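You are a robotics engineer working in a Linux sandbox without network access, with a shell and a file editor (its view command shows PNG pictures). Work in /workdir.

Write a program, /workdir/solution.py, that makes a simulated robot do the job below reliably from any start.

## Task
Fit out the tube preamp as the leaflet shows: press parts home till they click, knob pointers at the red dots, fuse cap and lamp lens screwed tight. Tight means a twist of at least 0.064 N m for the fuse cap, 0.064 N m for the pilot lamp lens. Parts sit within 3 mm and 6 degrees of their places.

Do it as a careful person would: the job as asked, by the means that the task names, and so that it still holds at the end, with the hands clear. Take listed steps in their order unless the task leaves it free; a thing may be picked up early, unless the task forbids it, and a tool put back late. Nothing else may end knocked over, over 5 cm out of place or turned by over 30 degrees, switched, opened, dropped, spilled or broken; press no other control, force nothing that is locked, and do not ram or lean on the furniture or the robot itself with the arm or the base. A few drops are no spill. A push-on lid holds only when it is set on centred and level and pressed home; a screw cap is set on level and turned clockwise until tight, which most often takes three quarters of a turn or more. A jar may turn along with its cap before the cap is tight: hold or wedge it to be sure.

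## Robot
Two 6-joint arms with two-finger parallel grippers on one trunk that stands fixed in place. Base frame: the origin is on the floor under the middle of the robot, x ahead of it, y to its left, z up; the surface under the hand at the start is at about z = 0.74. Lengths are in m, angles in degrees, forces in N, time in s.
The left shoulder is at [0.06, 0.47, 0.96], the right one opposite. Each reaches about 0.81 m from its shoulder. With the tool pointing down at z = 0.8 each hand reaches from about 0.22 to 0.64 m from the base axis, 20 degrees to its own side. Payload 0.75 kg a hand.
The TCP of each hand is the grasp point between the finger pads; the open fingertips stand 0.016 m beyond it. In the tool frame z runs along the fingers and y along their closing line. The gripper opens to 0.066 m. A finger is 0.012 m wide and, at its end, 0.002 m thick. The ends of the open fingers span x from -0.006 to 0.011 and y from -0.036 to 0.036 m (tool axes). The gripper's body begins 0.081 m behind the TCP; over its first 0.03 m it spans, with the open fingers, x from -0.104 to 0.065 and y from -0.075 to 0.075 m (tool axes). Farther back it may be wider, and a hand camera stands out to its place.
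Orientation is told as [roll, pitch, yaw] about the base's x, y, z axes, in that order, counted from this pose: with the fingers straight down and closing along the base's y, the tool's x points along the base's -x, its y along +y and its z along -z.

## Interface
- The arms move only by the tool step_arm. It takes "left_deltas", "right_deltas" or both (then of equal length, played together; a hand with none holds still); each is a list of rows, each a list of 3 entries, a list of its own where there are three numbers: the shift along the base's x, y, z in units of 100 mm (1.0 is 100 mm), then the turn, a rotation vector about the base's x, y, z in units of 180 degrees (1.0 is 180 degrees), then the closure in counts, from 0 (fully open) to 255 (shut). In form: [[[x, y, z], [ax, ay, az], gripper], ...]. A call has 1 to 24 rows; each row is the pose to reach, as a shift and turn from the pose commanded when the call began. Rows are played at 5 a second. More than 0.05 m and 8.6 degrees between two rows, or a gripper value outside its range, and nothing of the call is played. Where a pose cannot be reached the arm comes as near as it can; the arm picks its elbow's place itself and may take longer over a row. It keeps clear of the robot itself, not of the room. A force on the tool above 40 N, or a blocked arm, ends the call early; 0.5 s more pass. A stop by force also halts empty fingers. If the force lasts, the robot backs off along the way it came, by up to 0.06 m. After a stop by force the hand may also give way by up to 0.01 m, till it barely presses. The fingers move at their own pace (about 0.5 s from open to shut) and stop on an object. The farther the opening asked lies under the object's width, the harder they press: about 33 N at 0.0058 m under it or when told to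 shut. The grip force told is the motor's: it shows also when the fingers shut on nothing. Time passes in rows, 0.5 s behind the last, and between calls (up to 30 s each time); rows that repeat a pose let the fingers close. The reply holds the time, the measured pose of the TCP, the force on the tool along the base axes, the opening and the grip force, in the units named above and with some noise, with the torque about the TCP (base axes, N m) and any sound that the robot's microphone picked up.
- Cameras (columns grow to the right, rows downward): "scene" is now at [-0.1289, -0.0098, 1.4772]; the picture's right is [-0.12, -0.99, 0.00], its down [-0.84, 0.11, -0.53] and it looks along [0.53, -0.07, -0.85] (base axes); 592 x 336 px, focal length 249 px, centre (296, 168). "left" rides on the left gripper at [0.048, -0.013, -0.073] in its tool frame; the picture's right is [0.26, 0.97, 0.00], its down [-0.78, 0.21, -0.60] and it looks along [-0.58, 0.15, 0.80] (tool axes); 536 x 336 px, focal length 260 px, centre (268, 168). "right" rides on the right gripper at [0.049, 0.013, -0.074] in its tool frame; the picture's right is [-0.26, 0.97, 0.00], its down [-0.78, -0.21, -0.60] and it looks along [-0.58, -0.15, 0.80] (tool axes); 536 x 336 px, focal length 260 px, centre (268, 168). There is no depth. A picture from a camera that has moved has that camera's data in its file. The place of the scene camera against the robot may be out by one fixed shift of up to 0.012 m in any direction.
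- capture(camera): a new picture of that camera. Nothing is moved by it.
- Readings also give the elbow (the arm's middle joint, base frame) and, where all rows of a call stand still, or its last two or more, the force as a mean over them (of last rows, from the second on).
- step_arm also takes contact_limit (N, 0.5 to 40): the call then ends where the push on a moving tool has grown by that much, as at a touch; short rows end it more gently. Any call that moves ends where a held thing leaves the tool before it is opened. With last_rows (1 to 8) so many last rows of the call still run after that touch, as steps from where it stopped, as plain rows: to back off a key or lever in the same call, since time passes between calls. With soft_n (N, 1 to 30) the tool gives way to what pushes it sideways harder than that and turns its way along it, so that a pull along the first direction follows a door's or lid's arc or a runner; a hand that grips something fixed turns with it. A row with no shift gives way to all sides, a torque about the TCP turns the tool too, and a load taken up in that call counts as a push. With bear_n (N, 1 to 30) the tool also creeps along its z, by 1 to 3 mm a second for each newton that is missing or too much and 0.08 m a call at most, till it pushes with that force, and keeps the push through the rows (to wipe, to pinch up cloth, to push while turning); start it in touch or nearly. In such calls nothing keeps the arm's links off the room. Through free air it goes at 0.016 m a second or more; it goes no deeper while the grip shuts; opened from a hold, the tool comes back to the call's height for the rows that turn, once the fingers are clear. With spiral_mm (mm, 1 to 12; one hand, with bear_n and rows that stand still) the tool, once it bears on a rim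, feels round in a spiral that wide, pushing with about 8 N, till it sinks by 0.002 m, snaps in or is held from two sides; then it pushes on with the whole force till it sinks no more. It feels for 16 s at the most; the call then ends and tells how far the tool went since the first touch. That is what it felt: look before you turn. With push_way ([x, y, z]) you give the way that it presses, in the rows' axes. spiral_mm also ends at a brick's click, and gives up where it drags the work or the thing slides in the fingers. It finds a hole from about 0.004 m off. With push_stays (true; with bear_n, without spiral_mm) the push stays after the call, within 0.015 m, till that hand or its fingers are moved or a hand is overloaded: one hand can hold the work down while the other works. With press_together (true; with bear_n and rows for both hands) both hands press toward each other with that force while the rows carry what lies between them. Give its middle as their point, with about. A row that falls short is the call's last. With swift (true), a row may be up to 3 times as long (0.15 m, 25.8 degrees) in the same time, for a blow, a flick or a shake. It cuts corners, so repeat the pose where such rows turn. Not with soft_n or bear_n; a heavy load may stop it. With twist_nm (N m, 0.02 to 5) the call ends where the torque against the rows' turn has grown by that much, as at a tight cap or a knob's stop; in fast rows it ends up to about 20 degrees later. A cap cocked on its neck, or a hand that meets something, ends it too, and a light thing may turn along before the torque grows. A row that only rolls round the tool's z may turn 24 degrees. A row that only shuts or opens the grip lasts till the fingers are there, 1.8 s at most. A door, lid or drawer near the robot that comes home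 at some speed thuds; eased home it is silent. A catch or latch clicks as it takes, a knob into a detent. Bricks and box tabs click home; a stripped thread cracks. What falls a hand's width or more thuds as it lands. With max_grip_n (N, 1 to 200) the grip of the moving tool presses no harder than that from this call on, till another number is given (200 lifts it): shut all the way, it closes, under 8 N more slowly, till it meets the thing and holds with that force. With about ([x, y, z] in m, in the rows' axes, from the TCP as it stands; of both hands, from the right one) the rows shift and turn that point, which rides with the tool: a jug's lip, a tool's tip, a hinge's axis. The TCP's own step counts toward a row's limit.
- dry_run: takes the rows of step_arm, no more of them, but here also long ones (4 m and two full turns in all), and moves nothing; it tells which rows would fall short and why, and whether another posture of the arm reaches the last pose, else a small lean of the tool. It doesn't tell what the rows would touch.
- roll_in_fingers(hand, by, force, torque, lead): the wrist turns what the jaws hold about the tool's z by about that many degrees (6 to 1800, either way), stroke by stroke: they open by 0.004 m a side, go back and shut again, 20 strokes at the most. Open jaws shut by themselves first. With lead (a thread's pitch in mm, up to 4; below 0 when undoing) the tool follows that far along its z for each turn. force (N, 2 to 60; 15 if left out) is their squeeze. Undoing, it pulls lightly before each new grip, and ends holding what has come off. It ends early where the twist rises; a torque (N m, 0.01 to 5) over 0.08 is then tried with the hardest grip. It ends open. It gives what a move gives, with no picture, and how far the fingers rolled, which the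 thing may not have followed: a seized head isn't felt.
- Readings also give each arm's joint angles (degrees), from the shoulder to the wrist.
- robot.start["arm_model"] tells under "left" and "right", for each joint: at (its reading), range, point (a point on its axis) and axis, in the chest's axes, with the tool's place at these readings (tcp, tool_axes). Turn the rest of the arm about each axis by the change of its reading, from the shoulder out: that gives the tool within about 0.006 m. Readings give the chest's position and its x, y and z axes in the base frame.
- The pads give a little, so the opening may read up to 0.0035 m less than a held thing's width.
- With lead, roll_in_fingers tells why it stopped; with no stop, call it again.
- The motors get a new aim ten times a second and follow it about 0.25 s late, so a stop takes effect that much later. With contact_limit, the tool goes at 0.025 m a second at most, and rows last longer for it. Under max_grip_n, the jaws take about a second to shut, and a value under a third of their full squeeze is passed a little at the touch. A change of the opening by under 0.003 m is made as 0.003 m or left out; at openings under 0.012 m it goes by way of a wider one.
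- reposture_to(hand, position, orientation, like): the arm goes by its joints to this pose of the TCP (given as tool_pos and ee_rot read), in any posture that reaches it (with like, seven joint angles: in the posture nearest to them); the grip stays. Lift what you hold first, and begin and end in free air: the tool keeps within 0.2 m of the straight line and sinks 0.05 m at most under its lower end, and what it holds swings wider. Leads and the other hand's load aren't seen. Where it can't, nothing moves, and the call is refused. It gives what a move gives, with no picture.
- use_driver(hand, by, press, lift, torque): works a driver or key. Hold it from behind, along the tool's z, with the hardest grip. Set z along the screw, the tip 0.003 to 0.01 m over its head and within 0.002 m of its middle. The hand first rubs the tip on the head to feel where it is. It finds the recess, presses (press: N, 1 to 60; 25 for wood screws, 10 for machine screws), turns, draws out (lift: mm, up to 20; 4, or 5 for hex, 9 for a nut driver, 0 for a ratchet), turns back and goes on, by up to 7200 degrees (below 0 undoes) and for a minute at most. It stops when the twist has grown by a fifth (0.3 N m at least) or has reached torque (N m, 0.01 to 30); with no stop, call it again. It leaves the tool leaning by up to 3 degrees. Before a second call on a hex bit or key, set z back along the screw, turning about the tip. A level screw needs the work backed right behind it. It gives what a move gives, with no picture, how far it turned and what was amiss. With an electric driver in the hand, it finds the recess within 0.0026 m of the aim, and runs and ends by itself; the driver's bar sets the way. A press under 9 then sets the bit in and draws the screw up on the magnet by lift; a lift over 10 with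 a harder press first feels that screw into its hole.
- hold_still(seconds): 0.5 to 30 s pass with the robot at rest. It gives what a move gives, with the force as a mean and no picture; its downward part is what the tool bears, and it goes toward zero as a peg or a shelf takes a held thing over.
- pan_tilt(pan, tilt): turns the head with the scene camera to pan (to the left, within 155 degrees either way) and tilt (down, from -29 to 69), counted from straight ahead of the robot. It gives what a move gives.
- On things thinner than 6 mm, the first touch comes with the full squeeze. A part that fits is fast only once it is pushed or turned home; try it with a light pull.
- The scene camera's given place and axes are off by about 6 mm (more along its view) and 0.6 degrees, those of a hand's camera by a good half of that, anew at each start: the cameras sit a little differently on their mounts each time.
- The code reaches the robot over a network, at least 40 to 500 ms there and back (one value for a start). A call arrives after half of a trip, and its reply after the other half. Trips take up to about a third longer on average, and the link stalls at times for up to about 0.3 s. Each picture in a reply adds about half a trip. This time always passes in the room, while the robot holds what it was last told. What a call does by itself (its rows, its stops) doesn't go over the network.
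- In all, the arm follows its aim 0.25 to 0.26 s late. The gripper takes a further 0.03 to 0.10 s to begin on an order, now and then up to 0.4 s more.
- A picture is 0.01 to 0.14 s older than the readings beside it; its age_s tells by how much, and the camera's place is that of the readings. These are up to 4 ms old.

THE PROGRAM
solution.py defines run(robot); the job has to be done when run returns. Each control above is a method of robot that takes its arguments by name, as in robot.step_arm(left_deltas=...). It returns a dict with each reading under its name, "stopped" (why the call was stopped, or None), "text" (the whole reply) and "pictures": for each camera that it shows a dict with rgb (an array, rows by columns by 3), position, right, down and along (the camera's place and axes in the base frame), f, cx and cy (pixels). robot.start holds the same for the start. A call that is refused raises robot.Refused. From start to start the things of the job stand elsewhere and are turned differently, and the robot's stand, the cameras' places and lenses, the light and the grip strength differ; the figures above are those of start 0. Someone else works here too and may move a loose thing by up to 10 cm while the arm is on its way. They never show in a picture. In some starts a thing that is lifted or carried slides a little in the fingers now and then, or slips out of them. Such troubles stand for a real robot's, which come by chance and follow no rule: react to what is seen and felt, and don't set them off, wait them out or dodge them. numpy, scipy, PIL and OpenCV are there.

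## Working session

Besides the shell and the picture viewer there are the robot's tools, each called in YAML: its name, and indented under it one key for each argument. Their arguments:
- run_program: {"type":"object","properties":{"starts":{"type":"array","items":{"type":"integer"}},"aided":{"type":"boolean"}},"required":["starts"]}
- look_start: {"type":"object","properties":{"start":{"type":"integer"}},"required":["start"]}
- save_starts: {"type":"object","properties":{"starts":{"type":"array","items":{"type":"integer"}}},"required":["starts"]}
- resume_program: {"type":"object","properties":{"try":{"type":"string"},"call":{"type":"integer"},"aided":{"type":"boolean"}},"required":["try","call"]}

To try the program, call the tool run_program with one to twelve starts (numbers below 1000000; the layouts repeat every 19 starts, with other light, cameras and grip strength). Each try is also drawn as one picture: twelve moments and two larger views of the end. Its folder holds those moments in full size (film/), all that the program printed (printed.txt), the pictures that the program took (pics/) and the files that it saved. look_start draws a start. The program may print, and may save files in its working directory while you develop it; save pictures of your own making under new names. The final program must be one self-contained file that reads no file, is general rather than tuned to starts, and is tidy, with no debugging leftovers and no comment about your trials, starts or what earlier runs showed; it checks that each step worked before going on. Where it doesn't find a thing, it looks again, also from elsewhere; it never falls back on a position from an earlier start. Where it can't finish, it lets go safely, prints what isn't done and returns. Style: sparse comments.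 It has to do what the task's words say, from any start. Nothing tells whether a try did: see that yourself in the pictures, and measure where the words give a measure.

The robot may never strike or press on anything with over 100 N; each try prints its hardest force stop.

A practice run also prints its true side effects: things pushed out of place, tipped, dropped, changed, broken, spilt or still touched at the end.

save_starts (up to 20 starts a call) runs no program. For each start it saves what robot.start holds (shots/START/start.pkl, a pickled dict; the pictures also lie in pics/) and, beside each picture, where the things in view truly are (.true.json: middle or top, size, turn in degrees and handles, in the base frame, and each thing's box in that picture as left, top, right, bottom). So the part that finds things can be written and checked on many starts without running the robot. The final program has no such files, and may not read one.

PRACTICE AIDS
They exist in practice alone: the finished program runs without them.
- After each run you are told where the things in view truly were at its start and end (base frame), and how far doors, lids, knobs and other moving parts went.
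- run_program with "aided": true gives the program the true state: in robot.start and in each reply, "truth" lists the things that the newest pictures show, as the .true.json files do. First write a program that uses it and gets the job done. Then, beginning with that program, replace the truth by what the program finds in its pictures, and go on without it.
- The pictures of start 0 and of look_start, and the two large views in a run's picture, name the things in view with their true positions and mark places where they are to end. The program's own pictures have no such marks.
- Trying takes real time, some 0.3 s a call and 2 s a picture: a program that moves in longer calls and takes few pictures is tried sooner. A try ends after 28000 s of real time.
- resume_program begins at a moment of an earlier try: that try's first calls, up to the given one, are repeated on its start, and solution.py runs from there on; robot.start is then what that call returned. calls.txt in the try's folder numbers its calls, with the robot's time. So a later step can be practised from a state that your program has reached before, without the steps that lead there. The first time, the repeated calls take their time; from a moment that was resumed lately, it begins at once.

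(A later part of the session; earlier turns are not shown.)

```bash
cd /workdir && cat src/f_plan.py src/e_cell.py src/z_run.py; cat spin.py; cat sect.py; cat devrec.py; cat mk.sh
```

```text
# ---------------------------------------------------------------- what stands where

class Seat:
    """A place on the chassis, in mm.

    Heights of the part's foot: at home, led down to, caught, where it stands on the rim, and clear of everything.
    """

    def __init__(self, name, kind, x, y, heights, radius=0):
        home, self.led, self.caught, self.rim, self.entry = MM * np.array(heights)
        self.name, self.kind, self.radius, self.pose = name, kind, radius * MM, pose(None, (x * MM, y * MM, home))

    def at(self, height):
        return raised(self.pose, height - self.pose[2, 3])


class Part:
    """A part with the pose of its foot; x is along a knob's pointer or a plug's key."""

    def __init__(self, kind, T, likeness):
        self.kind, self.pose, self.likeness, self.seated = kind, T, likeness, False

    @property
    def looks(self):
        return self.kind if upright(self.pose) else self.kind.fallen


Move = namedtuple('Move', 'merit arm part grasp goal put')
VALVES = [('V4', -22), ('V3', 28), ('V2', 78), ('V1', 128)]
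SEATS = ([Seat(name, kind, 62, y, (1, 0.5, 5.5, 8, 8), 15) for name, kind, y in
          (('INPUT 2', TRANSFORMER, 50), ('INPUT 1', TRANSFORMER, 115), ('RECTIFIER', RECTIFIER, -22))]
         + [Seat(name, TUBE, 2, y, (1, 0.5, 5.5, 7.6, 8), 12) for name, y in VALVES]
         + [Seat(name, SHIELD, 2, y, (0.5, 24, 43, 24, 59)) for name, y in VALVES]
         + [Seat('FUSE', FUSE, -58, -131, (0, 11, 16.5, 11, 21), 10),
            Seat('POWER', LENS, -58, -83, (2, 2, 6.6, 7.4, 15), 8),
            Seat('FUSE', CAP, -58, -131, (12.3, 12, 19, 21, 31))]
         + [Seat(name, kind, -62, y, (3, 4, 8.5, 12, 12), 4) for name, kind, y in
            zip(('GAIN 1', 'LEVEL 1', 'GAIN 2', 'LEVEL 2'), (GAIN, LEVEL, GAIN, LEVEL), SHAFTS)])
KNOBS, SCREWED, PINNED = (GAIN, LEVEL), (CAP, LENS), (TRANSFORMER, RECTIFIER, TUBE)
KEYED = KNOBS + PINNED + (SHIELD,)
# The chassis, a little low so that fingertips may come near its top, and its mains transformer.
BLOCKS = MM * np.array([((-97, -162, -60), (97, 162, -4)), ((19, -151, 0), (101, -69, 63))])
TILTS = np.arange(0, 49, 4)
GAP, STROKE = 15 * MM, 120


def yaw_of(T):
    return np.arctan2(T[1, 0], T[0, 0]) / DEG


def tilt_of(T):
    """Angle between the z axis and the vertical, in degrees."""
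    return np.arccos(min(abs(T[2, 2]), 1.0)) / DEG


def grasp_pose(kind, T, heading, tilt):
    """Tool pose that has the pads on the axis of a standing part."""
    return pose(leaning(heading, tilt), T[:3, 3] + UP * kind.grip) @ pose(None, -PAD)


def lying(kind, spot, heading):
    return pose(tipped(heading, 90), (*spot, TABLE + kind.radius)) @ inv(kind.middle)


def part_points(kind):
    angle, z = np.meshgrid(np.radians(np.arange(0, 360, 30)), np.linspace(0, kind.height, 5))
    return np.c_[kind.radius * np.cos(angle.ravel()), kind.radius * np.sin(angle.ravel()), z.ravel()]


def over_chassis(points):
    return (np.abs(points[..., :2]) < BLOCKS[0, 1, :2]).all(-1)


def clearance(points, parts):
    """Least distance of each set of points from the chassis and the parts."""
    gaps = [np.maximum(low - points, points - high).max(-1).min(-1) for low, high in BLOCKS]
    posts = [(seat.at(0), seat.radius, seat.entry) for seat in SEATS if seat.radius]
    low, high = points.reshape(-1, 3).min(0), points.reshape(-1, 3).max(0)
    for T, radius, height in posts + [(part.pose, part.kind.radius, part.kind.height) for part in parts]:
        if np.maximum(low - T[:3, 3], T[:3, 3] - high).max() < height + 0.04:
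            own = (points - T[:3, 3]) @ T[:3, :3]
            gaps.append(np.maximum(np.hypot(own[..., 0], own[..., 1]) - radius,
                                   np.abs(own[..., 2] - height / 2) - height / 2).min(-1))
    return np.min(gaps, 0)


def merits(poses, opening, parts):
    """Room round the hand at each tool pose, in mm up to what is ample; far below zero where there is none."""
    hand = hand_points(opening)
    room = clearance(np.array([apply(T, hand) for T in poses]), parts) / MM
    return np.where(room > 1.5, np.minimum(room, 10), -1000)


def grips(arm, kind, T, parts, headings):
    """Merit of each tilt and heading for a grip on a part that stands at T."""
    room = np.array([merits([grasp_pose(kind, T, heading, tilt) for heading in headings], kind.width + GAP, parts)
                     for tilt in TILTS])
    aside = np.abs(headings - arm.heading(T[:3, 3]))
    return room - 0.04 * aside - 1000 * (aside > 85) - 0.08 * TILTS[:, None]


def plan_move(arm, part, goal, others, setbacks, steepest=48):
    """The best way to take a standing part and put it at the goal, or None. Each setback varies the choice."""
    kind, keyed, spread = part.kind, part.kind in KEYED, np.arange(-80, 81, 10)
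    takes = 10 * round(arm.heading(part.pose[:3, 3]) / 10) + spread
    puts = takes + yaw_of(goal @ inv(part.pose)) if keyed else arm.heading(goal[:3, 3]) + spread
    merit = grips(arm, kind, part.pose, others, takes)[:, :, None] + grips(arm, kind, goal, others, puts)[:, None]
    merit -= 1000 * (keyed * (1 - np.eye(len(takes))) + (TILTS > steepest)[:, None, None])
    merit += min(setbacks, 2.5) * np.random.default_rng(setbacks).random(merit.shape)

    @cache
    def reached(putting, heading, tilt):
        T = grasp_pose(kind, goal if putting else part.pose, heading, tilt)
        return arm.at_ease(T, 15) and arm.at_ease(raised(T, 0.07), 0)

    for index in np.argsort(-merit, axis=None)[:(merit > -100).sum()]:
        t, i, j = np.unravel_index(index, merit.shape)
        if reached(True, puts[j], TILTS[t]) and reached(False, takes[i], TILTS[t]):
            return Move(merit[t, i, j], arm, part, grasp_pose(kind, part.pose, takes[i], TILTS[t]),
                        goal, grasp_pose(kind, goal, puts[j], TILTS[t]))
    return None


def plan_righting(arm, part, goals, others, setbacks):
    """The best way to take a fallen part and put it at one of the goals, or None."""
    kind, (heading, lean), hand = part.kind, bearings(part.pose), hand_points(part.kind.width + GAP)
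    unspun, rng, grasps = pose(tipped(heading, lean), part.pose[:3, 3]), np.random.default_rng(setbacks), []

    def merit(T, least_room):
        floor = TABLE if T[0, 3] < -0.13 and abs(T[1, 3]) < 0.16 else RACK
        if -T[2, 2] < np.cos(52 * DEG) or apply(T, hand[hand[:, 2] < -0.04])[:, 2].min() < floor + 4 * MM:
            return -1000
        room = clearance(apply(T, hand), others) / MM
        clear = room > least_room and arm.off_trunk(apply(T, hand)).all()
        fit = clear and arm.at_ease(T, 15) and arm.at_ease(raised(T, 0.07), 0)
        return min(room, 10) - 0.08 * tilt_of(T) + min(setbacks, 2.5) * rng.random() if fit else -1000

    for shift, aside, tilt, roll in product((0, -12, 12), (0, -12, 12, -24, 24), range(-42, 49, 6), (0, 180)):
        along = np.clip(kind.grip + shift * MM, 0.25 * kind.height, 0.8 * kind.height)
        spare = max(0.0, 12.5 * MM + kind.radius * (abs(aside) * DEG - 1))
        R = rot(unspun[:3, 2] * aside * DEG) @ leaning(heading + 180, tilt, roll)
        T = pose(R, apply(unspun, UP * along) + UP * spare) @ pose(None, -PAD)
        grasps.append((merit(T, -3) - 0.2 * abs(shift) - 0.15 * abs(aside), T))
    for taking, grasp in sorted(grasps, key=lambda entry: -entry[0]):
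        puts = [(goal, goal @ inv(unspun) @ grasp) for goal in goals if taking > -100]
        moves = [Move(merit(put, 1.5), arm, part, grasp, goal, put) for goal, put in puts]
        if any(move.merit > -100 for move in moves):
            return max(moves, key=lambda move: move.merit)
    return None


def stroke_pose(seat, heading, tilt):
    return grasp_pose(seat.kind, seat.at(seat.led + 3 * MM), heading, tilt)


def plan_stroke(arm, seat, others):
    """Heading and tilt at which a clockwise stroke has the most room and stays in reach."""
    plans = []
    for aside in range(-30, 31, 10):
        heading = arm.heading(seat.pose[:3, 3]) + STROKE / 2 + aside
        for tilt in TILTS[:6]:
            poses = [stroke_pose(seat, heading - turn, tilt) for turn in range(0, STROKE + 1, 15)]
            near = arm.reaches(raised(poses[0], 0.02)) and arm.reaches(poses[-1])
            merit = merits(poses, seat.kind.width + GAP, others).min() - 0.02 * abs(aside) - 0.2 * tilt
            plans.append((near, merit, heading, tilt))
    return max(plans)[2:]


# ---------------------------------------------------------------- the work place

TOP_HEIGHT = 0.802
# Views of the printed marks: fingertip place in mm, then heading, tilt and roll in degrees.
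SURVEY = {
    'left': [((-40, 150, 120), 30, 40, -135), ((-60, 80, 130), -30, 40, -90), ((-140, 180, 100), -15, 0, -90),
             ((-80, 190, 80), 15, 0, -45), ((10, 0, 110), 0, 25, 135), ((-130, 15, 110), 15, 35, 0)],
    'right': [((-100, -60, 130), -30, 40, 90), ((10, -110, 160), 30, 40, 45), ((-70, -120, 100), 30, 5, 45),
              ((-130, -130, 110), 30, 40, -90), ((-80, 30, 80), -30, 40, 0), ((-140, -90, 90), -15, 0, 0)]}


class Cell:
    """Both arms, and where the chassis stands between them."""

    def __init__(self, robot):
        self.robot = robot
        self.rough = self.sight_chassis()
        self.arms = self.left, self.right = [Arm(robot, side, self.rough) for side in ('left', 'right')]

    def sight_chassis(self):
        score, chassis = find_chassis(self.robot.start['pictures']['scene'], TOP_HEIGHT)
        for pan in (0, 25, -25):
            if score < 0.45:
                self.robot.pan_tilt(pan=pan, tilt=50)
                score, chassis = find_chassis(self.robot.capture(camera='scene')['pictures']['scene'], TOP_HEIGHT)
        if score < 0.35:
            raise Trouble('the chassis was not found')
        return chassis

    def other(self, arm):
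        return self.right if arm is self.left else self.left

    def rest_pose(self, arm):
        point = apply(inv(arm.chassis), [0.38, 0.29 * arm.sign, 0.98])
        return pose(leaning(arm.heading(point), 15), point)

    def survey(self):
        """Calibrates each arm against the marks printed on the chassis."""
        for arm in self.arms:
            arm.reset(self.rest_pose(arm))
        shots = {arm: [] for arm in self.arms}
        for arm in self.arms:
            for attempt, (point, turn, tilt, roll) in enumerate(SURVEY[arm.side] * 2):
                if attempt >= 6 and len(arm.fixes) >= 5:
                    break
                point = MM * np.array(point) + UP * 0.02 * (attempt >= 6)
                view = pose(leaning(arm.heading(point) + turn, tilt, roll), point)
                if not arm.reaches(view, 2):
                    continue
                arm.swing(view)
                shots[arm].append(arm.look())
                marks, camera, information = find_marks(shots[arm][-1])
                if len(marks) >= 10:
                    arm.keep_fix(camera, information)
                    misfit = calibrate(self.arms, self.rough)
            if len(arm.fixes) < 3 or misfit > 3:
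                raise Trouble(f'the {arm.side} camera could not make out the chassis')
            arm.swing(self.rest_pose(arm))
        for arm in self.arms:
            arm.find_fingers(shots[arm])


def run(robot):
    job, left = None, list(SEATS)
    try:
        job = Job(robot)
        job.look_around()
        while left:
            job.fit(left[0])
            left.pop(0)
    except Exception as why:
        print(f'Stopped: {why}.')
    try:
        if job:
            job.park()
    except Exception as why:
        print(f'The hand is not parked: {why}.')
    undone = ', '.join(f'{seat.kind.name} at {seat.name}' for seat in left)
    print(f'Not done: {undone}.' if left else 'All parts are fitted.')
import sys,glob,re,numpy as np
rows=[]
for run in sys.argv[1:]:
  for d in sorted(glob.glob(f'runs/{run}_start*')):
    try: L=open(d+'/log.txt').read().split('\n')
    except: continue
    cur={}
    for l in L:
        m=re.match(r'\s*\d+ shiel (V\d):(\w*)\s+(.*)',l)
        if not m: continue
        v,tag,rest=m.groups(); c=cur.setdefault(v,[])
        t=re.search(r'yaw (-?[\d.]+).*\| err \[(.*?)\] yaw (-?\d+) tilt (\d+)',rest)
        if t: c.append((tag,rest.split()[0],float(t[1]),int(t[3]),int(t[4]),np.array(t[2].split(),float)))
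        e=re.search(r'entered \[(.*?)\]',rest)
        if e: c.append(('entered','',np.array(e[1].split(),float)))
    for v,c in cur.items():
        k=[i for i,e in enumerate(c) if e[0]=='entered']
        if not k: continue
        k=k[-1]; held=c[k-1]; after=[e for e in c[k+1:] if e[1]=='inspect']
        if not after: continue
        true=c[k][2]-held[5]
        print(d[5:],v,'believed %4.0f held %4d (err %3d) tilt %d foot %s | drop %+3d press %+3d'%(held[2],held[3],held[3]-held[2],held[4],true.round(1),after[0][3]-held[3],after[-1][3]-after[0][3]))
        rows.append((held[3]-held[2],after[0][3]-held[3],after[-1][3]-after[0][3],np.hypot(*true[:2])))
r=np.array(rows); print(len(r),'rms',np.sqrt((r**2).mean(0)).round(1),'max',abs(r).max(0))
def run(robot):
    key = round(robot.start['left_tool_pos'][0] * 1e4 + robot.start['right_tool_pos'][1] * 1e4)
    n, which = min(PLAN.items(), key=lambda e: abs(KEYS[e[0]] - key))
    if abs(KEYS[n] - key) > 1: n, which = -1, list(range(18))
    say('start', n, which)
    try:
        job = Job(robot); job.look_around()
        if 'all' in which: which = list(range(18))
        for k in which:
            if isinstance(k, int):
                try: job.fit(SEATS[k])
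                except Trouble as why:
                    print('GAVE UP', why)
                    if job.load: job.free_hand()
            elif len(k) == 2: REC.setdefault('inject', []).append(k)
            else:
                what, j, REC['drop'] = k
                if what == 'fit':
                    try: job.fit(SEATS[j])
                    except Trouble as why:
                        print('GAVE UP', why)
                        if job.load: job.free_hand()
                    continue
                step(SEATS[j])
                try:
                    for _ in range(3):
                        if 'drop' in REC: job.bring(SEATS[j])
                except Trouble as why:
                    say('why', why)
                    try:
                        job.free_hand()
                        if job.lost is not None: job.take_stock(job.nearest_arms(job.lost)[0], job.lost * [1, 1, 0])
                    except Trouble as why: say('why2', why)
                    job.lost = None; tell_truth(job)
                REC.pop('drop', None)
        job.park(); final_truth(job)
    except Exception: print(traceback.format_exc())
    finally: say('wall %.0f' % (time.time() - T0)); dump()


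# ---- dev recorder
import pickle, traceback, time
T0 = time.time(); META = open('meta.pkl', 'wb')
np.set_printoptions(precision=1, suppress=True, linewidth=220, floatmode='fixed')
REC = dict(shots=[], tag='', step='', truth=None, t=0, log=[], job=None)
LOG = open('log.txt', 'w')
def say(*a): print('%4.0f %-12s' % (REC['t'], REC['step'] + ':' + REC['tag']), *a, file=LOG, flush=True)
_print = print
def print(*a, **k):
    if not k: say('PRINT', *a)
    _print(*a, **k)
def tag(t): REC['tag'] = t
def step(seat): REC['step'] = seat.kind.name.split()[-1][:5] + ' ' + seat.name.replace(' ', '')[:6]; REC['tag'] = ''; say('wall %.0f' % (time.time() - T0))
def describe(move): return REC['job'].arm.side + ' ' + ' '.join('%s h%.0f t%.0f' % ((T[:3, 3] / MM).round().astype(int), yaw_of(T[:3, :3] @ TOOL_DOWN), tilt_of(T)) for T in move)
_look, _note, _send, _init = Arm.look, Arm.note, Arm.send, Job.__init__
def look(self):
    s = _look(self); j = REC['job']
    pickle.dump((None, s.focal, s.centre, s.camera, np.packbits(s.free > 0), dict(true=true_frame(self), tag=REC['tag'], step=REC['step'], side=self.side, model=s.camera.copy(), tool=self.tool, width=self.width, t=REC['t'], chassis=self.chassis, truth=REC['truth'],
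        held=j.held.copy() if j.load else None, parts=[(p.kind.name, p.pose.copy(), p.seated, p is j.load) for p in j.parts])), META); META.flush(); return s
STD = ('time_s', 'left_', 'right_', 'chest', 'head pan', 'left joints', 'right joints', 'stops so', 'picture', 'camera')
def note(self, reply):
    _note(self, reply); self.raw = np.radians(reply[self.side + '_joint angles'])[Chain.JOINTS]; REC['t'] = reply['time_s']
    if reply.get('truth') is not None and reply.get('pictures'): REC['truth'] = reply['truth']
    h = ' / '.join(l for l in reply['text'].split('\n') if l.strip() and not l.startswith(STD))
    if h and (self.stopped or reply.get('heard') or not reply.get('pictures')): say('   >>', h.replace('; the commanded pose is now the measured one', ';=').replace('it sank and bears again, or is held from two sides', 'sank')[:300])
def send(self, aims, then=None, **o):
    q0 = self.q; r = _send(self, aims, then, **o)
    REC['log'].append(dict(side=self.side, tag=REC['step'] + ':' + REC['tag'], t=REC['t'], q0=q0, aims=np.array(aims if len(aims) else [self.aim]), raw=self.raw, q=self.q, drag=self.drag.copy(), trim=self.trim.copy(), F=self.force, M=self.torque, tool=self.tool, w=self.width)); return r
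def init(self, robot): REC['job'] = self; _init(self, robot)
Arm.look, Arm.note, Arm.send, Job.__init__ = look, note, send, init
def dump():
    pickle.dump(REC['log'], open('log.pkl', 'wb')); pickle.dump(REC.get('extra'), open('extra.pkl', 'wb'))
def true_frame(arm):
    for t in (REC['truth'] or []) + ([] if 'frame' in REC else list(arm.robot.start.get('truth') or [])):
        if 'chassis' in t['name']: REC['frame'] = pose(rot(UP * (t['yaw'] + 90) * DEG), (t['centre'][0], t['centre'][1], .802))
    return REC.get('frame', arm.chassis)
def truth_of(job, kind, T):
    W = true_frame(job.arm); p = apply(T, UP * kind.height / 2); o = []
    for t in REC['truth'] or []:
        c = apply(inv(W), t['centre'])
        if kind.name.split()[-1][:4] in t['name'] and ('shield' in t['name']) == (kind is SHIELD) and norm(c - p) < .025:
            o.append('| err %s yaw %.0f tilt %s' % ((p - c) / MM, t['yaw'] + 90 - rotvec(W)[2] / DEG, t['tilt']))
    return ' '.join(o)
def final_truth(job):
    job.robot.capture(camera='scene'); _print('end at %.0f s' % REC['t'])

_travel = Job.travel
def travel(self, goal):
    if self.load and 'drop' in REC:
        frac = REC.pop('drop'); arm = self.arm; f = arm.follow
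        def follow(path, *a, **k):
            f(path[:max(1, int(frac * len(path)))]); say('DROP at', self.foot / MM); arm.send([], self.load.kind.width + .012); arm.send([], 0); return False
        arm.follow = follow
        try: return _travel(self, goal)
        finally: del arm.follow
    return _travel(self, goal)
Job.travel = travel
def tell_truth(job):
    W = true_frame(job.arm)
    for t in REC['truth'] or []:
        if t.get('tilt', 0) > 8: say('TRUE', t['name'], apply(inv(W), t['centre']) / MM, 'tilt', t['tilt'], 'yaw', t['yaw'])
def oracle(job, kind, places, fallen):
    W = true_frame(job.arm); true = []
    for t in REC['truth'] or []:
        if kind.name.split()[-1][:4] in t['name'].replace('rectifier tube', 'rectifier').replace('fuse cap', 'cap') and ('shield' in t['name']) == (kind is SHIELD) and t['tilt'] > 8:
            true.append(apply(inv(W), t['centre'])); say('TRUE', t['name'], true[-1] / MM, 'tilt', t['tilt'])
    say('places', ' '.join('%s%s' % ((apply(T, UP * kind.height / 2) / MM).round().astype(int), '*' * any(norm(apply(T, UP * kind.height / 2) - c) < .015 for c in true)) for T in places), np.array([100 * s for s, _ in fallen]).round())
    return places
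_stock, _fit = Job.take_stock, Job.fit
def take_stock(self, *a):
    REC['stocks'] = REC.get('stocks', 0) + 1
    if REC['stocks'] > REC.get('most', 99): raise Trouble('dev: too many stock takings')
    return _stock(self, *a)
def fit(self, seat):
    REC['stocks'] = 0; REC['most'] = 4 if 'drop' in REC else 99
    return _fit(self, seat)
Job.take_stock, Job.fit = take_stock, fit
#!/bin/bash
cd /workdir; cat src/[a-y]_*.py "$@" > solution.py; python3 -c "import ast;ast.parse(open('solution.py').read())"; wc -l solution.py
```

```bash
cd /workdir && ls runs | sed 's/_start.*//' | sort | uniq -c | tail -22 | tr '\n' ' '; echo; python3 spin.py 026 027 028 029 030 032 033 | tail -90
```

```text
      5 012       2 013       2 014       6 015       2 016       1 017       1 018       8 019      12 020      12 021      12 022       8 024       6 025       1 026       1 027       8 028       8 029       8 030      12 031       6 032       6 033      12 034 
028_start14 V3 believed    0 held   -3 (err  -3) tilt 1 foot [-0.6  0.5 23. ] | drop  +0 press  +0
029_start11 V2 believed   -0 held  163 (err 163) tilt 1 foot [ 1.1 -0.2 26. ] | drop  -5 press  +0
029_start2 V4 believed    0 held  -24 (err -24) tilt 0 foot [ 0.  0. 25.] | drop  +0 press  +0
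030_start3 V3 believed    0 held   51 (err  51) tilt 1 foot [ 0.9 -0.1 22. ] | drop  +0 press  +0
030_start9 V4 believed    0 held    6 (err   6) tilt 1 foot [-1.5  1.3 18. ] | drop  -7 press  +0
032_start0 V4 believed    0 held   -2 (err  -2) tilt 0 foot [ 1.2 -0.7  5. ] | drop  -3 press  +0
032_start0 V3 believed   -0 held    2 (err   2) tilt 0 foot [ 0.3 -0.8  4. ] | drop  +0 press  +0
032_start0 V2 believed   -0 held    1 (err   1) tilt 0 foot [ 2.  -2.   7.1] | drop  +1 press  +0
032_start0 V1 believed    0 held    0 (err   0) tilt 0 foot [ 0.8 -1.1  6. ] | drop  +0 press  +0
032_start12 V4 believed    0 held    0 (err   0) tilt 0 foot [ 0.9 -0.9  6. ] | drop  +0 press  +0
032_start12 V3 believed    0 held    1 (err   1) tilt 1 foot [ 0.1 -0.2  2. ] | drop  +0 press  +0
032_start12 V2 believed    0 held    1 (err   1) tilt 1 foot [-0.2  0.5  5. ] | drop  +0 press  +0
032_start12 V1 believed    0 held    3 (err   3) tilt 0 foot [ 1.7 -1.   7. ] | drop  +0 press -30
032_start2 V4 believed   -0 held    0 (err   0) tilt 1 foot [0.  0.6 1. ] | drop  +0 press  +0
032_start2 V3 believed    0 held    1 (err   1) tilt 4 foot [ 0.  -0.6  7. ] | drop  -2 press  +0
032_start2 V2 believed   -0 held    6 (err   6) tilt 0 foot [-0.2  0.1  3. ] | drop  +0 press  +0
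032_start2 V1 believed    0 held    2 (err   2) tilt 1 foot [ 1.1 -0.1  5. ] | drop  -2 press  +0
032_start4 V4 believed    0 held    0 (err   0) tilt 0 foot [-1.2 -0.1  2. ] | drop  +3 press  +0
032_start4 V3 believed    0 held    3 (err   3) tilt 0 foot [-0.2 -0.3  1. ] | drop  +0 press  +0
032_start4 V2 believed    0 held    0 (err   0) tilt 1 foot [ 1.1 -1.5  6. ] | drop  +0 press  +1
032_start4 V1 believed    0 held   -3 (err  -3) tilt 0 foot [-0.2  0.9  4. ] | drop  +0 press  +0
032_start6 V4 believed    0 held   -1 (err  -1) tilt 0 foot [-0.2  0.   1. ] | drop  +0 press  +0
032_start6 V3 believed   -0 held   -2 (err  -2) tilt 0 foot [-1.3  1.2  6. ] | drop  +0 press  +0
032_start6 V2 believed    0 held    3 (err   3) tilt 1 foot [0.  0.1 1. ] | drop  +0 press  +0
032_start6 V1 believed   -0 held    0 (err   0) tilt 0 foot [ 0.3 -0.7  1.1] | drop  +0 press  +0
032_start8 V4 believed   -0 held    0 (err   0) tilt 0 foot [-0.3 -0.2  4. ] | drop  +2 press  +0
032_start8 V3 believed    0 held   -1 (err  -1) tilt 0 foot [ 0.1 -0.6  3. ] | drop  +0 press  +0
032_start8 V2 believed    0 held   -1 (err  -1) tilt 1 foot [ 1.1 -0.6  6. ] | drop  +0 press  +0
032_start8 V1 believed   -0 held   -2 (err  -2) tilt 1 foot [ 0.7 -0.4  4. ] | drop  -2 press  +0
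033_start1 V4 believed   -0 held   -3 (err  -3) tilt 0 foot [0.1 1.  1. ] | drop  +0 press  +0
033_start1 V3 believed    0 held    0 (err   0) tilt 3 foot [ 1.1 -0.5  8. ] | drop  +0 press  +0
033_start1 V2 believed    0 held    4 (err   4) tilt 0 foot [ 0.9 -0.9  5. ] | drop  +1 press  +0
033_start1 V1 believed   -0 held    2 (err   2) tilt 1 foot [0.5 1.4 2. ] | drop  +2 press  +0
033_start12 V4 believed   -0 held   -8 (err  -8) tilt 2 foot [0.3 0.1 5.1] | drop  -1 press  +0
033_start12 V3 believed    0 held    8 (err   8) tilt 0 foot [ 0.1 -0.9  4. ] | drop  +0 press  +0
033_start12 V2 believed    0 held    1 (err   1) tilt 0 foot [ 1.3 -0.5  8. ] | drop  -2 press  +0
033_start12 V1 believed   -0 held    2 (err   2) tilt 0 foot [0.5 1.2 4. ] | drop  -1 press  +0
033_start3 V4 believed    0 held   -1 (err  -1) tilt 0 foot [-0.8  0.   2. ] | drop  -1 press  +0
033_start3 V3 believed    0 held    2 (err   2) tilt 0 foot [-0.1  1.3  2. ] | drop  +0 press  +0
033_start3 V2 believed   -0 held    3 (err   3) tilt 1 foot [0.2 0.4 3. ] | drop  +0 press  +0
033_start3 V1 believed   -0 held    1 (err   1) tilt 0 foot [-0.6 -0.3  3. ] | drop  +0 press  +0
033_start5 V4 believed   -0 held   -2 (err  -2) tilt 1 foot [0.  0.3 2. ] | drop  +0 press  +0
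033_start5 V3 believed   -0 held    0 (err   0) tilt 0 foot [-0.2 -0.6  1. ] | drop  +0 press  +0
033_start5 V2 believed   -0 held    2 (err   2) tilt 0 foot [-0.4 -1.   3. ] | drop  +0 press  +0
033_start7 V4 believed    0 held    0 (err   0) tilt 1 foot [0.1 1.1 4. ] | drop  +0 press  +0
033_start7 V3 believed    0 held   -2 (err  -2) tilt 2 foot [0.8 0.3 8. ] | drop  +2 press  +0
033_start7 V2 believed   -0 held    2 (err   2) tilt 2 foot [-0.1  0.8  2. ] | drop  +1 press  +0
033_start7 V1 believed   -0 held    2 (err   2) tilt 1 foot [0.1 0.1 3. ] | drop  +0 press  +0
033_start9 V4 believed    0 held   -3 (err  -3) tilt 0 foot [0.8 0.3 3. ] | drop  +0 press  +0
033_start9 V3 believed   -0 held    3 (err   3) tilt 0 foot [1. 0. 3.] | drop  +0 press  +0
033_start9 V2 believed   -0 held    4 (err   4) tilt 4 foot [-1.5  2.3  8.1] | drop  -1 press  +0
033_start9 V1 believed   -0 held    4 (err   4) tilt 4 foot [0.6 0.3 2. ] | drop  +0 press  +0
52 rms [24.1  1.6  4.2  1.1] max [163.           7.          30.           2.82842712]
```

```bash
cd /workdir && sed -n 1,120p src/c_fit.py
```

```text
# ---------------------------------------------------------------- outlines of round things

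class Shape:
    """The visible lines of a solid of revolution, in mm above its foot.

    Walls are (z0, r0, z1, r1); rims are (z, r, halves). Of a rim, 'n' is the near half; the far half is 'a' if it
    shows from above and 'b' if from below; 'o' is a near half that shows from above only.
    """
    SAMPLES = 4

    def __init__(self, walls, rims):
        self.walls, self.rims = walls, rims

    def lines(self, eye):
        """Points and tangents, in short runs, and which runs are hidden, for each place of the camera."""
        reach, bearing, height = norm(eye[:, :2])[:, None], np.arctan2(eye[:, 1:2], eye[:, :1]), eye[:, 2:]
        points, tangents, hidden = [], [], []

        def add(angle, r, z, way, unseen=False):
            c, s = np.cos(angle), np.sin(angle)
            along, out, up = way
            points.append(np.stack(np.broadcast_arrays(r * c, r * s, z), -1))
            tangents.append(np.stack(np.broadcast_arrays(out * c - along * s, out * s + along * c, up + 0 * z), -1))
            hidden.append(np.broadcast_to(unseen, points[-1].shape[:2]))

        def spread(runs):
            return (np.arange(runs * self.SAMPLES) + 0.5) / (runs * self.SAMPLES)

        for z0, r0, z1, r1 in np.reshape(self.walls, (-1, 4)) * MM:
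            slope, t = (r1 - r0) / (z1 - z0), spread(max(1, round(np.hypot(z1 - z0, r1 - r0) / (7 * MM))))
            half = np.arccos(np.clip((r0 + slope * (height - z0)) / reach, -1, 1))
            for side in (-1, 1):
                add(bearing + side * half, r0 + t * (r1 - r0), z0 + t * (z1 - z0), (0, slope, 1))
        for z, r, halves in self.rims:
            half, t = np.arccos(np.clip(r * MM / reach, 0, 0.5)), 2 * spread(4) - 1
            for letter in halves:
                angles = 0.9 * half * t if letter in 'no' else np.pi + (np.pi - half) * t
                unseen = (letter != 'n') & ((height > z * MM) == (letter == 'b'))
                add(bearing + angles, r * MM, z * MM, (1, 0, 0), unseen)
        shape = (len(eye), -1, self.SAMPLES, 3)
        return (np.concatenate(points, 1).reshape(shape), np.concatenate(tangents, 1).reshape(shape),
                np.concatenate(hidden, 1)[:, ::self.SAMPLES])

    @cache
    def skin(self, step=0.4 * MM):
        """Points and normals all over a hull that lies a millimetre outside the solid."""
        corners = np.r_[np.reshape(self.walls, (-1, 2)), [rim[:2] for rim in self.rims]] + [0, 1]
        corners = np.r_[corners, [(corners[:, 0].min(), 0), (corners[:, 0].max() + 1, 0)]]
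        hull, points, normals = cv2.convexHull(np.float32(corners))[:, 0] * MM, [], []
        for a, b in zip(hull, np.roll(hull, -1, 0)):
            up, out = unit(b - a)[::-1] * [1, -1]
            for z, r in np.linspace(a, b, int(norm(b - a) / step) + 1, endpoint=False):
                angles = np.linspace(0, 2 * np.pi, int(2 * np.pi * r / step), endpoint=False)
                ring = np.c_[np.cos(angles), np.sin(angles), np.ones(len(angles))]
                points.append(ring * [r, r, z])
                normals.append(ring * [out, out, up])
        return np.concatenate(points), np.concatenate(normals)

    def drawn(self, shot, poses):
        """Own points, pixels and unit normals of the lines for each of the poses."""
        R, p = poses[:, :3, :3], poses[:, :3, 3]
        own, tangents, hidden = self.lines(np.einsum('hji,hj->hi', R, shot.camera[:3, 3] - p))
        turned = R.transpose(0, 2, 1)[:, None]
        X = own @ turned + p[:, None, None]
        uv = shot.project(X)
        way = unit(shot.project(X + 0.1 * MM * tangents @ turned) - uv)
        uv[hidden] = -shot.size
        return own, uv, way[..., ::-1] * [1, -1]


def outline_scores(shot, shape, poses, blur):
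    """How well the picture's edges run along the lines (summed over runs), and how many runs are in view."""
    image, scores, counts = shot.blurred(blur), [], []
    for first in range(0, len(poses), 500):
        _, uv, normal = shape.drawn(shot, poses[first:first + 500])

        def change(way):
            ahead, behind = (shot.sample(uv + s * blur * way, image, cv2.INTER_LINEAR) for s in (1, -1))
            return norm((ahead - behind).mean(2))

        across, along = change(normal), change(normal[..., ::-1] * [1, -1])
        seen = shot.shows(uv).all(2)
        scores.append((seen * (across - along) / (across + along + 12)).sum(1))
        counts.append(seen.sum(1))
    return np.concatenate(scores), np.concatenate(counts)


def nearest_edges(shot, uv, normal, reach):
    """For each run, the offset along its normal to the clearest edge nearby, and that edge's contrast."""
    steps = np.arange(-reach - 1, reach + 1.01, 0.25)
    profile = shot.sample(uv[:, :, None] + steps[:, None] * normal[:, :, None], shot.blurred(0.5)).mean(1)
    slope, steps = norm(profile[:, 4:] - profile[:, :-4]), steps[2:-2]
    peak = (slope[:, 1:-1] >= slope[:, :-2]) & (slope[:, 1:-1] > slope[:, 2:])
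    merit = peak * slope[:, 1:-1] / (slope[:, 1:-1] + 30) * np.exp(-(steps[1:-1] / reach) ** 2)
    best = merit.argmax(1) + 1
    a, b, c = (slope[np.arange(len(best)), best + k] for k in (-1, 0, 1))
    shift = np.clip(0.5 * (a - c) / np.minimum(a - 2 * b + c, -1e-6), -1, 1)
    return steps[best] + 0.25 * shift, b * (merit.max(1) > 0) * shot.shows(uv).all(1)


class Kind:
    """A kind of part, with its sizes in mm.

    Tints are (z, r, red, green, blue, gloss) on the side of the viewer; a glossy one takes on the table's colour.
    """

    def __init__(self, name, count, radius, height, grip, width, walls, rims, tints, cup=([], [])):
        self.name, self.count, self.tints = name, count, np.array(tints, float)
        self.radius, self.height, self.grip, self.width = MM * np.array([radius, height, grip, width])
        self.middle, self.flip = pose(None, UP * self.height / 2), pose(TOOL_DOWN, UP * self.height)
        self.bare, self.shape = Shape(walls, rims), Shape(walls + cup[0], rims + cup[1])
        self.fallen = copy(self)

    def lies_as(self, walls, rims, tints):
        """Gives the kind another look for when it has fallen over."""
        self.fallen.shape, self.fallen.tints = Shape(walls, rims), np.array(tints, float)
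```

```bash
cd /workdir && python3 spin.py 019 020 021 022 024 025 026 027 | cut -c1-110 | awk '{print}' | tail -150 | awk 'NR%1==0' | grep -vE "drop +[-+][0-3] press +[-+][0-1]$" ; python3 spin.py 019 020 021 022 024 025 026 027 | wc -l
```

```text
020_start21 V3 believed   18 held   18 (err   0) tilt 2 foot [-0.2  0.2 25. ] | drop  +6 press  +0
020_start24 V4 believed   35 held   35 (err   0) tilt 2 foot [ 0.   0.7 23. ] | drop -13 press  +0
020_start24 V2 believed   62 held   62 (err   0) tilt 0 foot [-1.2  0.  21. ] | drop  +7 press  +0
020_start24 V1 believed   36 held   36 (err   0) tilt 0 foot [-0.1  1.  21. ] | drop  -4 press  +0
020_start25 V2 believed   64 held   51 (err -13) tilt 0 foot [ 1.2  0.9 24. ] | drop  -5 press  +0
020_start26 V1 believed   29 held   27 (err  -2) tilt 1 foot [-0.2  0.2 34. ] | drop  +8 press  +0
020_start28 V2 believed   70 held   70 (err   0) tilt 0 foot [ 0.2  1.1 21. ] | drop  +8 press  +0
020_start29 V1 believed   33 held   33 (err   0) tilt 0 foot [-0.7  1.1 21. ] | drop  -8 press  +0
020_start4 V4 believed   32 held   32 (err   0) tilt 2 foot [-1.2 -0.2 19.1] | drop  +4 press  +0
021_start33 V1 believed   38 held   39 (err   1) tilt 1 foot [ 0.7  0.2 22. ] | drop  -4 press  +0
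021_start35 V3 believed   19 held   18 (err  -1) tilt 1 foot [-1.1  1.  28. ] | drop  -5 press  +0
021_start36 V3 believed   15 held   15 (err   0) tilt 1 foot [ 0.2 -1.1 26. ] | drop  -5 press  +0
021_start37 V3 believed   29 held   24 (err  -5) tilt 1 foot [ 0.4 -1.7 25. ] | drop  +4 press  +0
021_start40 V2 believed   61 held   61 (err   0) tilt 0 foot [ 0.1 -0.7 23. ] | drop  -6 press  +0
021_start42 V3 believed   16 held   21 (err   5) tilt 1 foot [-0.4  1.  21. ] | drop  +4 press  +0
95 rms [12.4  2.9  0.2  1.1] max [112.          13.           1.           2.06155281]
96
```

```bash
cd /workdir && for d in runs/032_* runs/033_*; do echo $d; grep -E "PRINT|heard|pop" $d/log.txt | grep -E "PRINT|pop" | cut -c1-160 | head -8; done; diff <(sed -n 1,2000p runs/032_start0/solution.py) runs/033_start1/solution.py | head -80
```

```text
runs/032_start0
runs/032_start12
 569 shiel V1:press    >> heard: pop
 617 shiel V1:after PRINT V1: the tube shield does not go home
 630 shiel V1:lift    >> heard: pop
runs/032_start2
runs/032_start4
runs/032_start6
runs/032_start8
runs/033_start1
   0 :            start 1 [('loose', 'V3'), ('pop', 'V3'), ('off', 'V1'), 0, 1, 2, 3, 4, 5, 6, 7, 8, 9, 10]
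 496 shiel V3:down INJECT pop
 550 shiel V3:after PRINT V3: the tube shield does not go home
 565 shiel V3:lift    >> heard: pop
runs/033_start12
 710 shiel V1:down    >> heard: pop
 764 shiel V1:after PRINT V1: the tube shield does not go home
 775 shiel V1:shut    >> heard: pop
runs/033_start3
   0 :            start 3 [('pop', 'V2'), ('off', 'V4'), ('off', 'V3'), 0, 1, 2, 3, 4, 5, 6, 7, 8, 9, 10]
 596 shiel V2:down INJECT pop
 655 shiel V2:after PRINT V2: the tube shield does not go home
 669 shiel V2:lift    >> heard: pop
 696 tube V2:lift    >> heard: pop
runs/033_start5
   0 :            start 5 [('loose', 'V4'), ('pop', 'V4'), ('off', 'V2'), ('off', 'V1'), 0, 1, 2, 3, 4, 5, 6, 7, 8, 9, 10]
 365 tube V2:high PRINT V2: the small tube does not go in
 446 tube V1:after PRINT V1: the small tube has not stayed in its seat
 607 tube V1:pre  PRINT V1: the small tube is no longer where it was
 804 tube V1:pre  PRINT V1: the small tube is no longer where it was
1268 tube V1:examine PRINT V1: the small tube lies where no hand can take it
1624 tube V1:examine PRINT V1: the small tube lies where no hand can take it
1810 tube V1:pre  PRINT V1: the small tube is no longer where it was
runs/033_start7
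   0 :            start 7 [('loose', 'V1'), ('pop', 'V1'), ('off', 'V2'), ('off', 'V3'), 0, 1, 2, 3, 4, 5, 6, 7, 8, 9, 10]
 571 shiel V1:down INJECT pop
 622 shiel V1:after PRINT V1: the tube shield does not go home
 634 shiel V1:lift    >> heard: pop
runs/033_start9
 501 shiel V2:down    >> heard: pop
 579 shiel V1:down    >> heard: pop
1672c1672,1673
<         rim, clear = seat.at(seat.rim), seat.entry + 14 * MM
---
>         higher = 19 * MM * (kind is SHIELD and self.setbacks > 0)     # a short fall centres it
>         rim, clear = seat.at(seat.rim + higher), seat.entry + 14 * MM
1674c1675
<         self.carry(rim, put, clear - seat.rim)
---
>         self.carry(rim, put, clear - rim[2, 3])
1792c1793,1794
<             self.inspect(part, seat)
---
>             if self.inspect(part, seat)[2, 3] > 5 * MM and kind is SHIELD:
>                 raise Mishap(f'the {kind.name} has caught on the rim of its socket')
1829a1832,1833
>         if kind is SHIELD and any(part.kind is TUBE and not part.seated for part in self.parts):
>             return self.relay(inside) if inside else self.fit(SEATS[SEATS.index(seat) - len(VALVES)])
1853a1858
>                 self.note_loosened(seat)
1856a1862,1867
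>     def note_loosened(self, seat):
>         """A pop that no click has made up for means that the tube under a shield has to be fitted again."""
>         if seat.kind is SHIELD and 'pop' in self.arm.heard and not self.latched():
>             for part in self.parts:
>                 part.seated &= norm((part.pose - seat.pose)[:2, 3]) > MM
> 
1950c1961,1976
< PLAN, KEYS = {0: [3, 4, 5, 6, 7, 8, 9, 10], 2: [3, 4, 5, 6, 7, 8, 9, 10], 4: [3, 4, 5, 6, 7, 8, 9, 10], 6: [3, 4, 5, 6, 7, 8, 9, 10], 8: [3, 4, 5, 6, 7, 8, 9, 10], 12: [3, 4, 5, 6, 7, 8, 9, 10]} , {0: 1995, 2: 4059, 4: -3498, 6: 4251, 8: 2513, 12: 3119}
---
> 
> _rel, _puc, _low = Job.release, Job.push_until_click, Job.lower
> def once(key):
>     k = (key, REC['step'].split()[-1])
>     if k in REC.get('inject', ()): REC['inject'].remove(k); say('INJECT', key); return True
> def release(self):
>     if self.load.kind is SHIELD and self.foot[2] > -.01 and once('pop'): self.arm.heard += 'pop'
>     return _rel(self)
> def puc(self, point, forces):
>     if self.load and self.load.kind is TUBE and once('loose'): self.arm.heard += 'snap'; return
>     return _puc(self, point, forces)
> def lower(self, goal, put, beyond):
>     if self.load.kind is SHIELD and goal[2, 3] > -.01 and once('off'): goal = pose(None, (.0017, -.001, 0)) @ goal
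>     return _low(self, goal, put, beyond)
> Job.release, Job.push_until_click, Job.lower = release, puc, lower
> PLAN, KEYS = {12: [0, 1, 2, 3, 4, 5, 6, 7, 8, 9, 10], 1: [('loose', 'V3'), ('pop', 'V3'), ('off', 'V1'), 0, 1, 2, 3, 4, 5, 6, 7, 8, 9, 10], 3: [('pop', 'V2'), ('off', 'V4'), ('off', 'V3'), 0, 1, 2, 3, 4, 5, 6, 7, 8, 9, 10], 5: [('loose', 'V4'), ('pop', 'V4'), ('off', 'V2'), ('off', 'V1'), 0, 1, 2, 3, 4, 5, 6, 7, 8, 9, 10], 7: [('loose', 'V1'), ('pop', 'V1'), ('off', 'V2'), ('off', 'V3'), 0, 1, 2, 3, 4, 5, 6, 7, 8, 9, 10], 9: [('off', 'V1'), ('off', 'V2'), ('off', 'V3'), ('off', 'V4'), 0, 1, 2, 3, 4, 5, 6, 7, 8, 9, 10]} , {12: 3119, 1: 3222, 3: 2880, 5: 3649, 7: -3871, 9: 2711}
1964a1991
>             elif len(k) == 2: REC.setdefault('inject', []).append(k)
```

```bash
cd /workdir && diff src_031/final.txt solution.py; sed -n 120,200p src/c_fit.py
```

```text
685c685
<         firm, margin = (1.5, 0.03) if touched else (3, 0.08)
---
>         firm = 1.5 if touched else 3
690c690
<         def merit(steps, blur):
---
>         def cost(steps):
692,693c692,695
<             cost = np.c_[V[:, :3] @ held[:3, :3] * [14 * firm, 14 * firm, 8], V[:, 3:] * [0.7, 0.25, 0] * firm]
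<             poses = pad @ screws(V) @ held
---
>             return norm(np.c_[V[:, :3] @ held[:3, :3] * [14 * firm, 14 * firm, 8], V[:, 3:] * [0.7, 0.25, 0] * firm])
> 
>         def merit(steps, blur):
>             poses = pad @ screws(steps @ ways) @ held
695c697
<             return self.scores(shot, poses, blur) + (self.kind is not FUSE) * total / (seen + 2) - norm(cost)
---
>             return self.scores(shot, poses, blur) + (self.kind is not FUSE) * total / (seen + 2) - cost(steps)
703a706
>         margin = 0.03 if touched else max(0.08, 1.5 * cost(best[None])[0])
1268a1272
> MOST_SEARCHES = 28
1282c1286
<         self.bias, self.dropped = np.eye(4), False
---
>         self.bias, self.dropped, self.searches = np.eye(4), False, 0
1423c1427
<             if not self.missing(kind):
---
>             if not self.missing(kind) or self.searches >= MOST_SEARCHES:
1425c1429
<             known = list(self.parts)
---
>             known, self.searches = list(self.parts), self.searches + 1
1477c1481
<         self.dropped, self.load = self.dropped or bool(self.load), None
---
>         self.dropped, self.load = self.dropped or bool(self.load) or bool(over_chassis(self.lost)), None
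1485a1490
>             shift[2] = max(shift[2], TABLE - MM - T[2, 3])
1755c1760,1761
<             self.inspect(part, seat)
---
>             if self.inspect(part, seat)[2, 3] > 5 * MM and kind is SHIELD:
>                 raise Mishap(f'the {kind.name} has caught on the rim of its socket')
1759,1760c1765,1766
<             for _ in range(3):
<                 if not self.home(part, seat):
---
>             for again in range(3):
>                 if not self.home(part, seat) and not (again and 'pop' in self.arm.heard):
1791a1798,1799
>         if kind is SHIELD and any(part.kind is TUBE and not part.seated for part in self.parts):
>             return self.relay(inside) if inside else self.fit(SEATS[SEATS.index(seat) - len(VALVES)])
1805c1813
<         kind, self.setbacks, self.dropped = seat.kind, 0, False
---
>         kind, self.setbacks, self.dropped, self.searches = seat.kind, 0, False, 0
1813a1822
>                 self.note_loosened(seat)
1815a1825,1830
> 
>     def note_loosened(self, seat):
>         """A pop that no click has made up for means that the tube under a shield has to be fitted again."""
>         if seat.kind is SHIELD and 'pop' in self.arm.heard and not self.latched():
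>             for part in self.parts:
>                 part.seated &= norm((part.pose - seat.pose)[:2, 3]) > MM

TRANSFORMER = Kind('input transformer', 2, 18, 59, 31, 35, [(13, 17.6, 54, 17.6)],
                   [(59.2, 11.1, 'oa'), (8.4, 16.6, 'nb')],
                   [(25, 17, 37, 49, 74, 0), (45, 17, 39, 55, 88, 0), (59, 5, 200, 194, 188, 0),
                    (58.5, 14.5, 57, 81, 135, 0)])
RECTIFIER = Kind('rectifier', 1, 16, 82, 44, 28.5,
                 [(8, 15.5, 26, 15.5), (30, 14.6, 66, 14.6), (70, 14.1, 75, 13.1), (75, 12.4, 80, 8.1)],
                 [(7.9, 15.5, 'nb'), (28, 16, 'n'), (70.3, 14.8, 'n')],
                 [(15, 14, 44, 23, 12, 0), (22, 14, 49, 26, 14, 0), (40, 12, 73, 66, 60, 0), (55, 12, 53, 47, 42, 0)])
TUBE = Kind('small tube', 4, 10.5, 58, 27, 19.5,
            [(12, 10.3, 43, 10.3), (17, 7, 38, 7.5), (45, 10.6, 49, 9.1), (54, 1.7, 58, 1.2)],
            [(44.9, 10.3, 'n'), (50.1, 9.1, 'n'), (9.2, 10.4, 'nb')],
            [(22, 7, 85, 72, 58, 0), (32, 7, 66, 55, 44, 0), (48, 8, 92, 76, 60, 0)])
SHIELD = Kind('tube shield', 4, 13, 63, 36, 24, [(14, 12.6, 60, 12.6)],
              [(63.1, 11.2, 'na'), (63, 5.2, 'oa'), (60.6, 12.7, 'n'), (0, 13.2, 'nb')],
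              [(20, 12, 76, 80, 85, 1), (45, 12, 79, 80, 83, 1), (63, 8, 190, 185, 186, 0.3), (63, 1, 15, 14, 14, 0)])
FUSE = Kind('fuse', 1, 3.2, 32, 25, 5.3, [(11, 3.1, 32, 3.1)], [(31.9, 3, 'na'), (25.7, 3, 'n')],
            [(17, 3, 142, 133, 123, 0), (22, 3, 156, 146, 138, 0), (5, 9, 24, 27, 30, 0.2)],
            cup=([(1, 9, 9, 9.2)], [(10, 9.2, 'na'), (0, 8.8, 'n')]))
CAP = Kind('fuse cap', 1, 10.5, 24, 15, 19.7, [(1, 10.3, 22, 10.3)], [(23.7, 9.9, 'na'), (0.5, 10, 'nb')],
           [(5, 10, 17, 20, 23, 0.3), (16, 10, 20, 22, 24, 0.3), (24, 5, 58, 54, 54, 0), (24, 0, 61, 57, 57, 0)])
LENS = Kind('lamp lens', 1, 10.5, 21, 11, 19.2, [(12, 8.6, 16, 7.9), (16, 8.2, 20, 5.4)],
            [(0.3, 9.9, 'nb'), (12, 9.1, 'n'), (17.4, 7.6, 'a')],
            [(5, 10, 47, 54, 61, 0.9), (14, 8, 164, 95, 42, 0.2), (18, 5, 211, 130, 48, 0.3)])
GAIN = Kind('gain knob', 2, 16, 19, 15, 26.4, [(4, 14.3, 18, 13.5)], [(18.8, 13.5, 'na'), (0.4, 15.7, 'nb')],
            [(6, 14, 12, 12, 14, 0.3), (13, 14, 14, 14, 16, 0.4), (18.8, 9, 45, 42, 42, 0)])
LEVEL = Kind('level knob', 2, 14, 19, 15, 24, [(4, 11.7, 18, 11.6)], [(19.1, 11.7, 'na'), (0.1, 13.8, 'nb')],
             [(6, 12, 97, 24, 22, 0.4), (13, 12, 96, 25, 23, 0.45), (19, 7, 188, 64, 58, 0)])
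TRANSFORMER.lies_as([(14, 17.6, 56, 17.6)], [(8.4, 16.6, 'nb'), (14, 17.6, 'n'), (57.5, 17, 'n'), (59.2, 11.1, 'oa')],
                    [(11, 17, 20, 19, 19, 0), (19, 17, 36, 53, 85, 0), (35, 17, 36, 53, 85, 0),
                     (53, 17, 36, 53, 85, 0), (59, 5, 200, 194, 188, 0)])
TUBE.lies_as([(9, 10.3, 44, 10.3), (20, 6.5, 39, 6.5), (45, 10.3, 50, 8.3)],
             [(8, 10.3, 'n'), (19.5, 8, 'nb'), (40, 8, 'na'), (45, 10.3, 'n')],
             [(13, 2, 80, 70, 60, 0), (25, 4, 48, 46, 46, 0), (34, 4, 48, 46, 46, 0), (48, 7, 52, 46, 43, 0)])
FUSE.lies_as([(0, 3.1, 32, 3.1)], [(0, 3, 'nb'), (6.3, 3, 'n'), (25.7, 3, 'n'), (32, 3, 'na')],
             [(3, 3, 92, 88, 87, 0), (11, 3, 140, 134, 130, 0), (21, 3, 140, 134, 130, 0), (29, 3, 92, 88, 87, 0)])
KINDS = [TRANSFORMER, RECTIFIER, TUBE, SHIELD, FUSE, CAP, LENS, GAIN, LEVEL]


def tint_scores(shot, kind, poses):
    """How well the picture's colours agree with the kind's (summed over tints), and how many are in view."""
    axis, way = poses[:, None, :3, 2], shot.camera[:3, 3] - poses[:, None, :3, 3]
    out = unit(way - axis * (way * axis).sum(2, keepdims=True))
    uv = shot.project(poses[:, None, :3, 3] + MM * (kind.tints[:, :1] * axis + kind.tints[:, 1:2] * out))
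    tints = kind.tints[:, 2:5] + (poses[:, None, 2:3, 3] < TABLE + 6 * MM) * kind.tints[:, 5:] * [64, 28, 0]
    ratio = np.log((shot.sample(uv, shot.blurred(1.0), cv2.INTER_LINEAR) + 15) / (tints + 15))
    on_top = kind.tints[:, 0] * MM > kind.height - MM
    brighter = ratio.mean(2) - 0.6 * np.where(on_top, axis[..., 2] - 1, out[..., 2])
    unlike = (brighter / 0.4) ** 2 + ratio.var(2) / 0.075 ** 2
    seen = shot.shows(uv) & (~on_top | ((way * axis).sum(2) > kind.height))
    return (seen / (1 + unlike)).sum(1), seen.sum(1)


def likeness(shots, kind, poses, blur=None):
    """From 0 to 1, how much each pose looks like the kind: by colour and, with a blur, by outline too."""
    total, seen = np.sum([tint_scores(shot, kind, poses) for shot in shots], 0)
    colour = total / (seen + 0.3 * len(kind.tints))
    if blur is None:
        return colour
    total, seen = np.sum([outline_scores(shot, kind.shape, poses, blur) for shot in shots], 0)
    return np.sqrt(colour * np.maximum(total, 0) / (seen + 5))


def shifted(T, shifts):
    poses = np.tile(T, (len(shifts), 1, 1))
    poses[:, :3, 3] += shifts
    return poses


def grid(half, step):
    """Level shifts within a square."""
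    x, y = np.meshgrid(*[np.arange(-half, half + step / 2, step)] * 2)
    return np.c_[x.ravel(), y.ravel(), np.zeros(x.size)]


def fit_outline(shots, shape, T, doubt, reaches):
    """The shift from the pose T that lays the shape along the edges, and the share of its lines that agree."""
    shift, share = np.zeros(3), 0.0
    for reach in reaches:
        seen = []
        for shot in shots:
```

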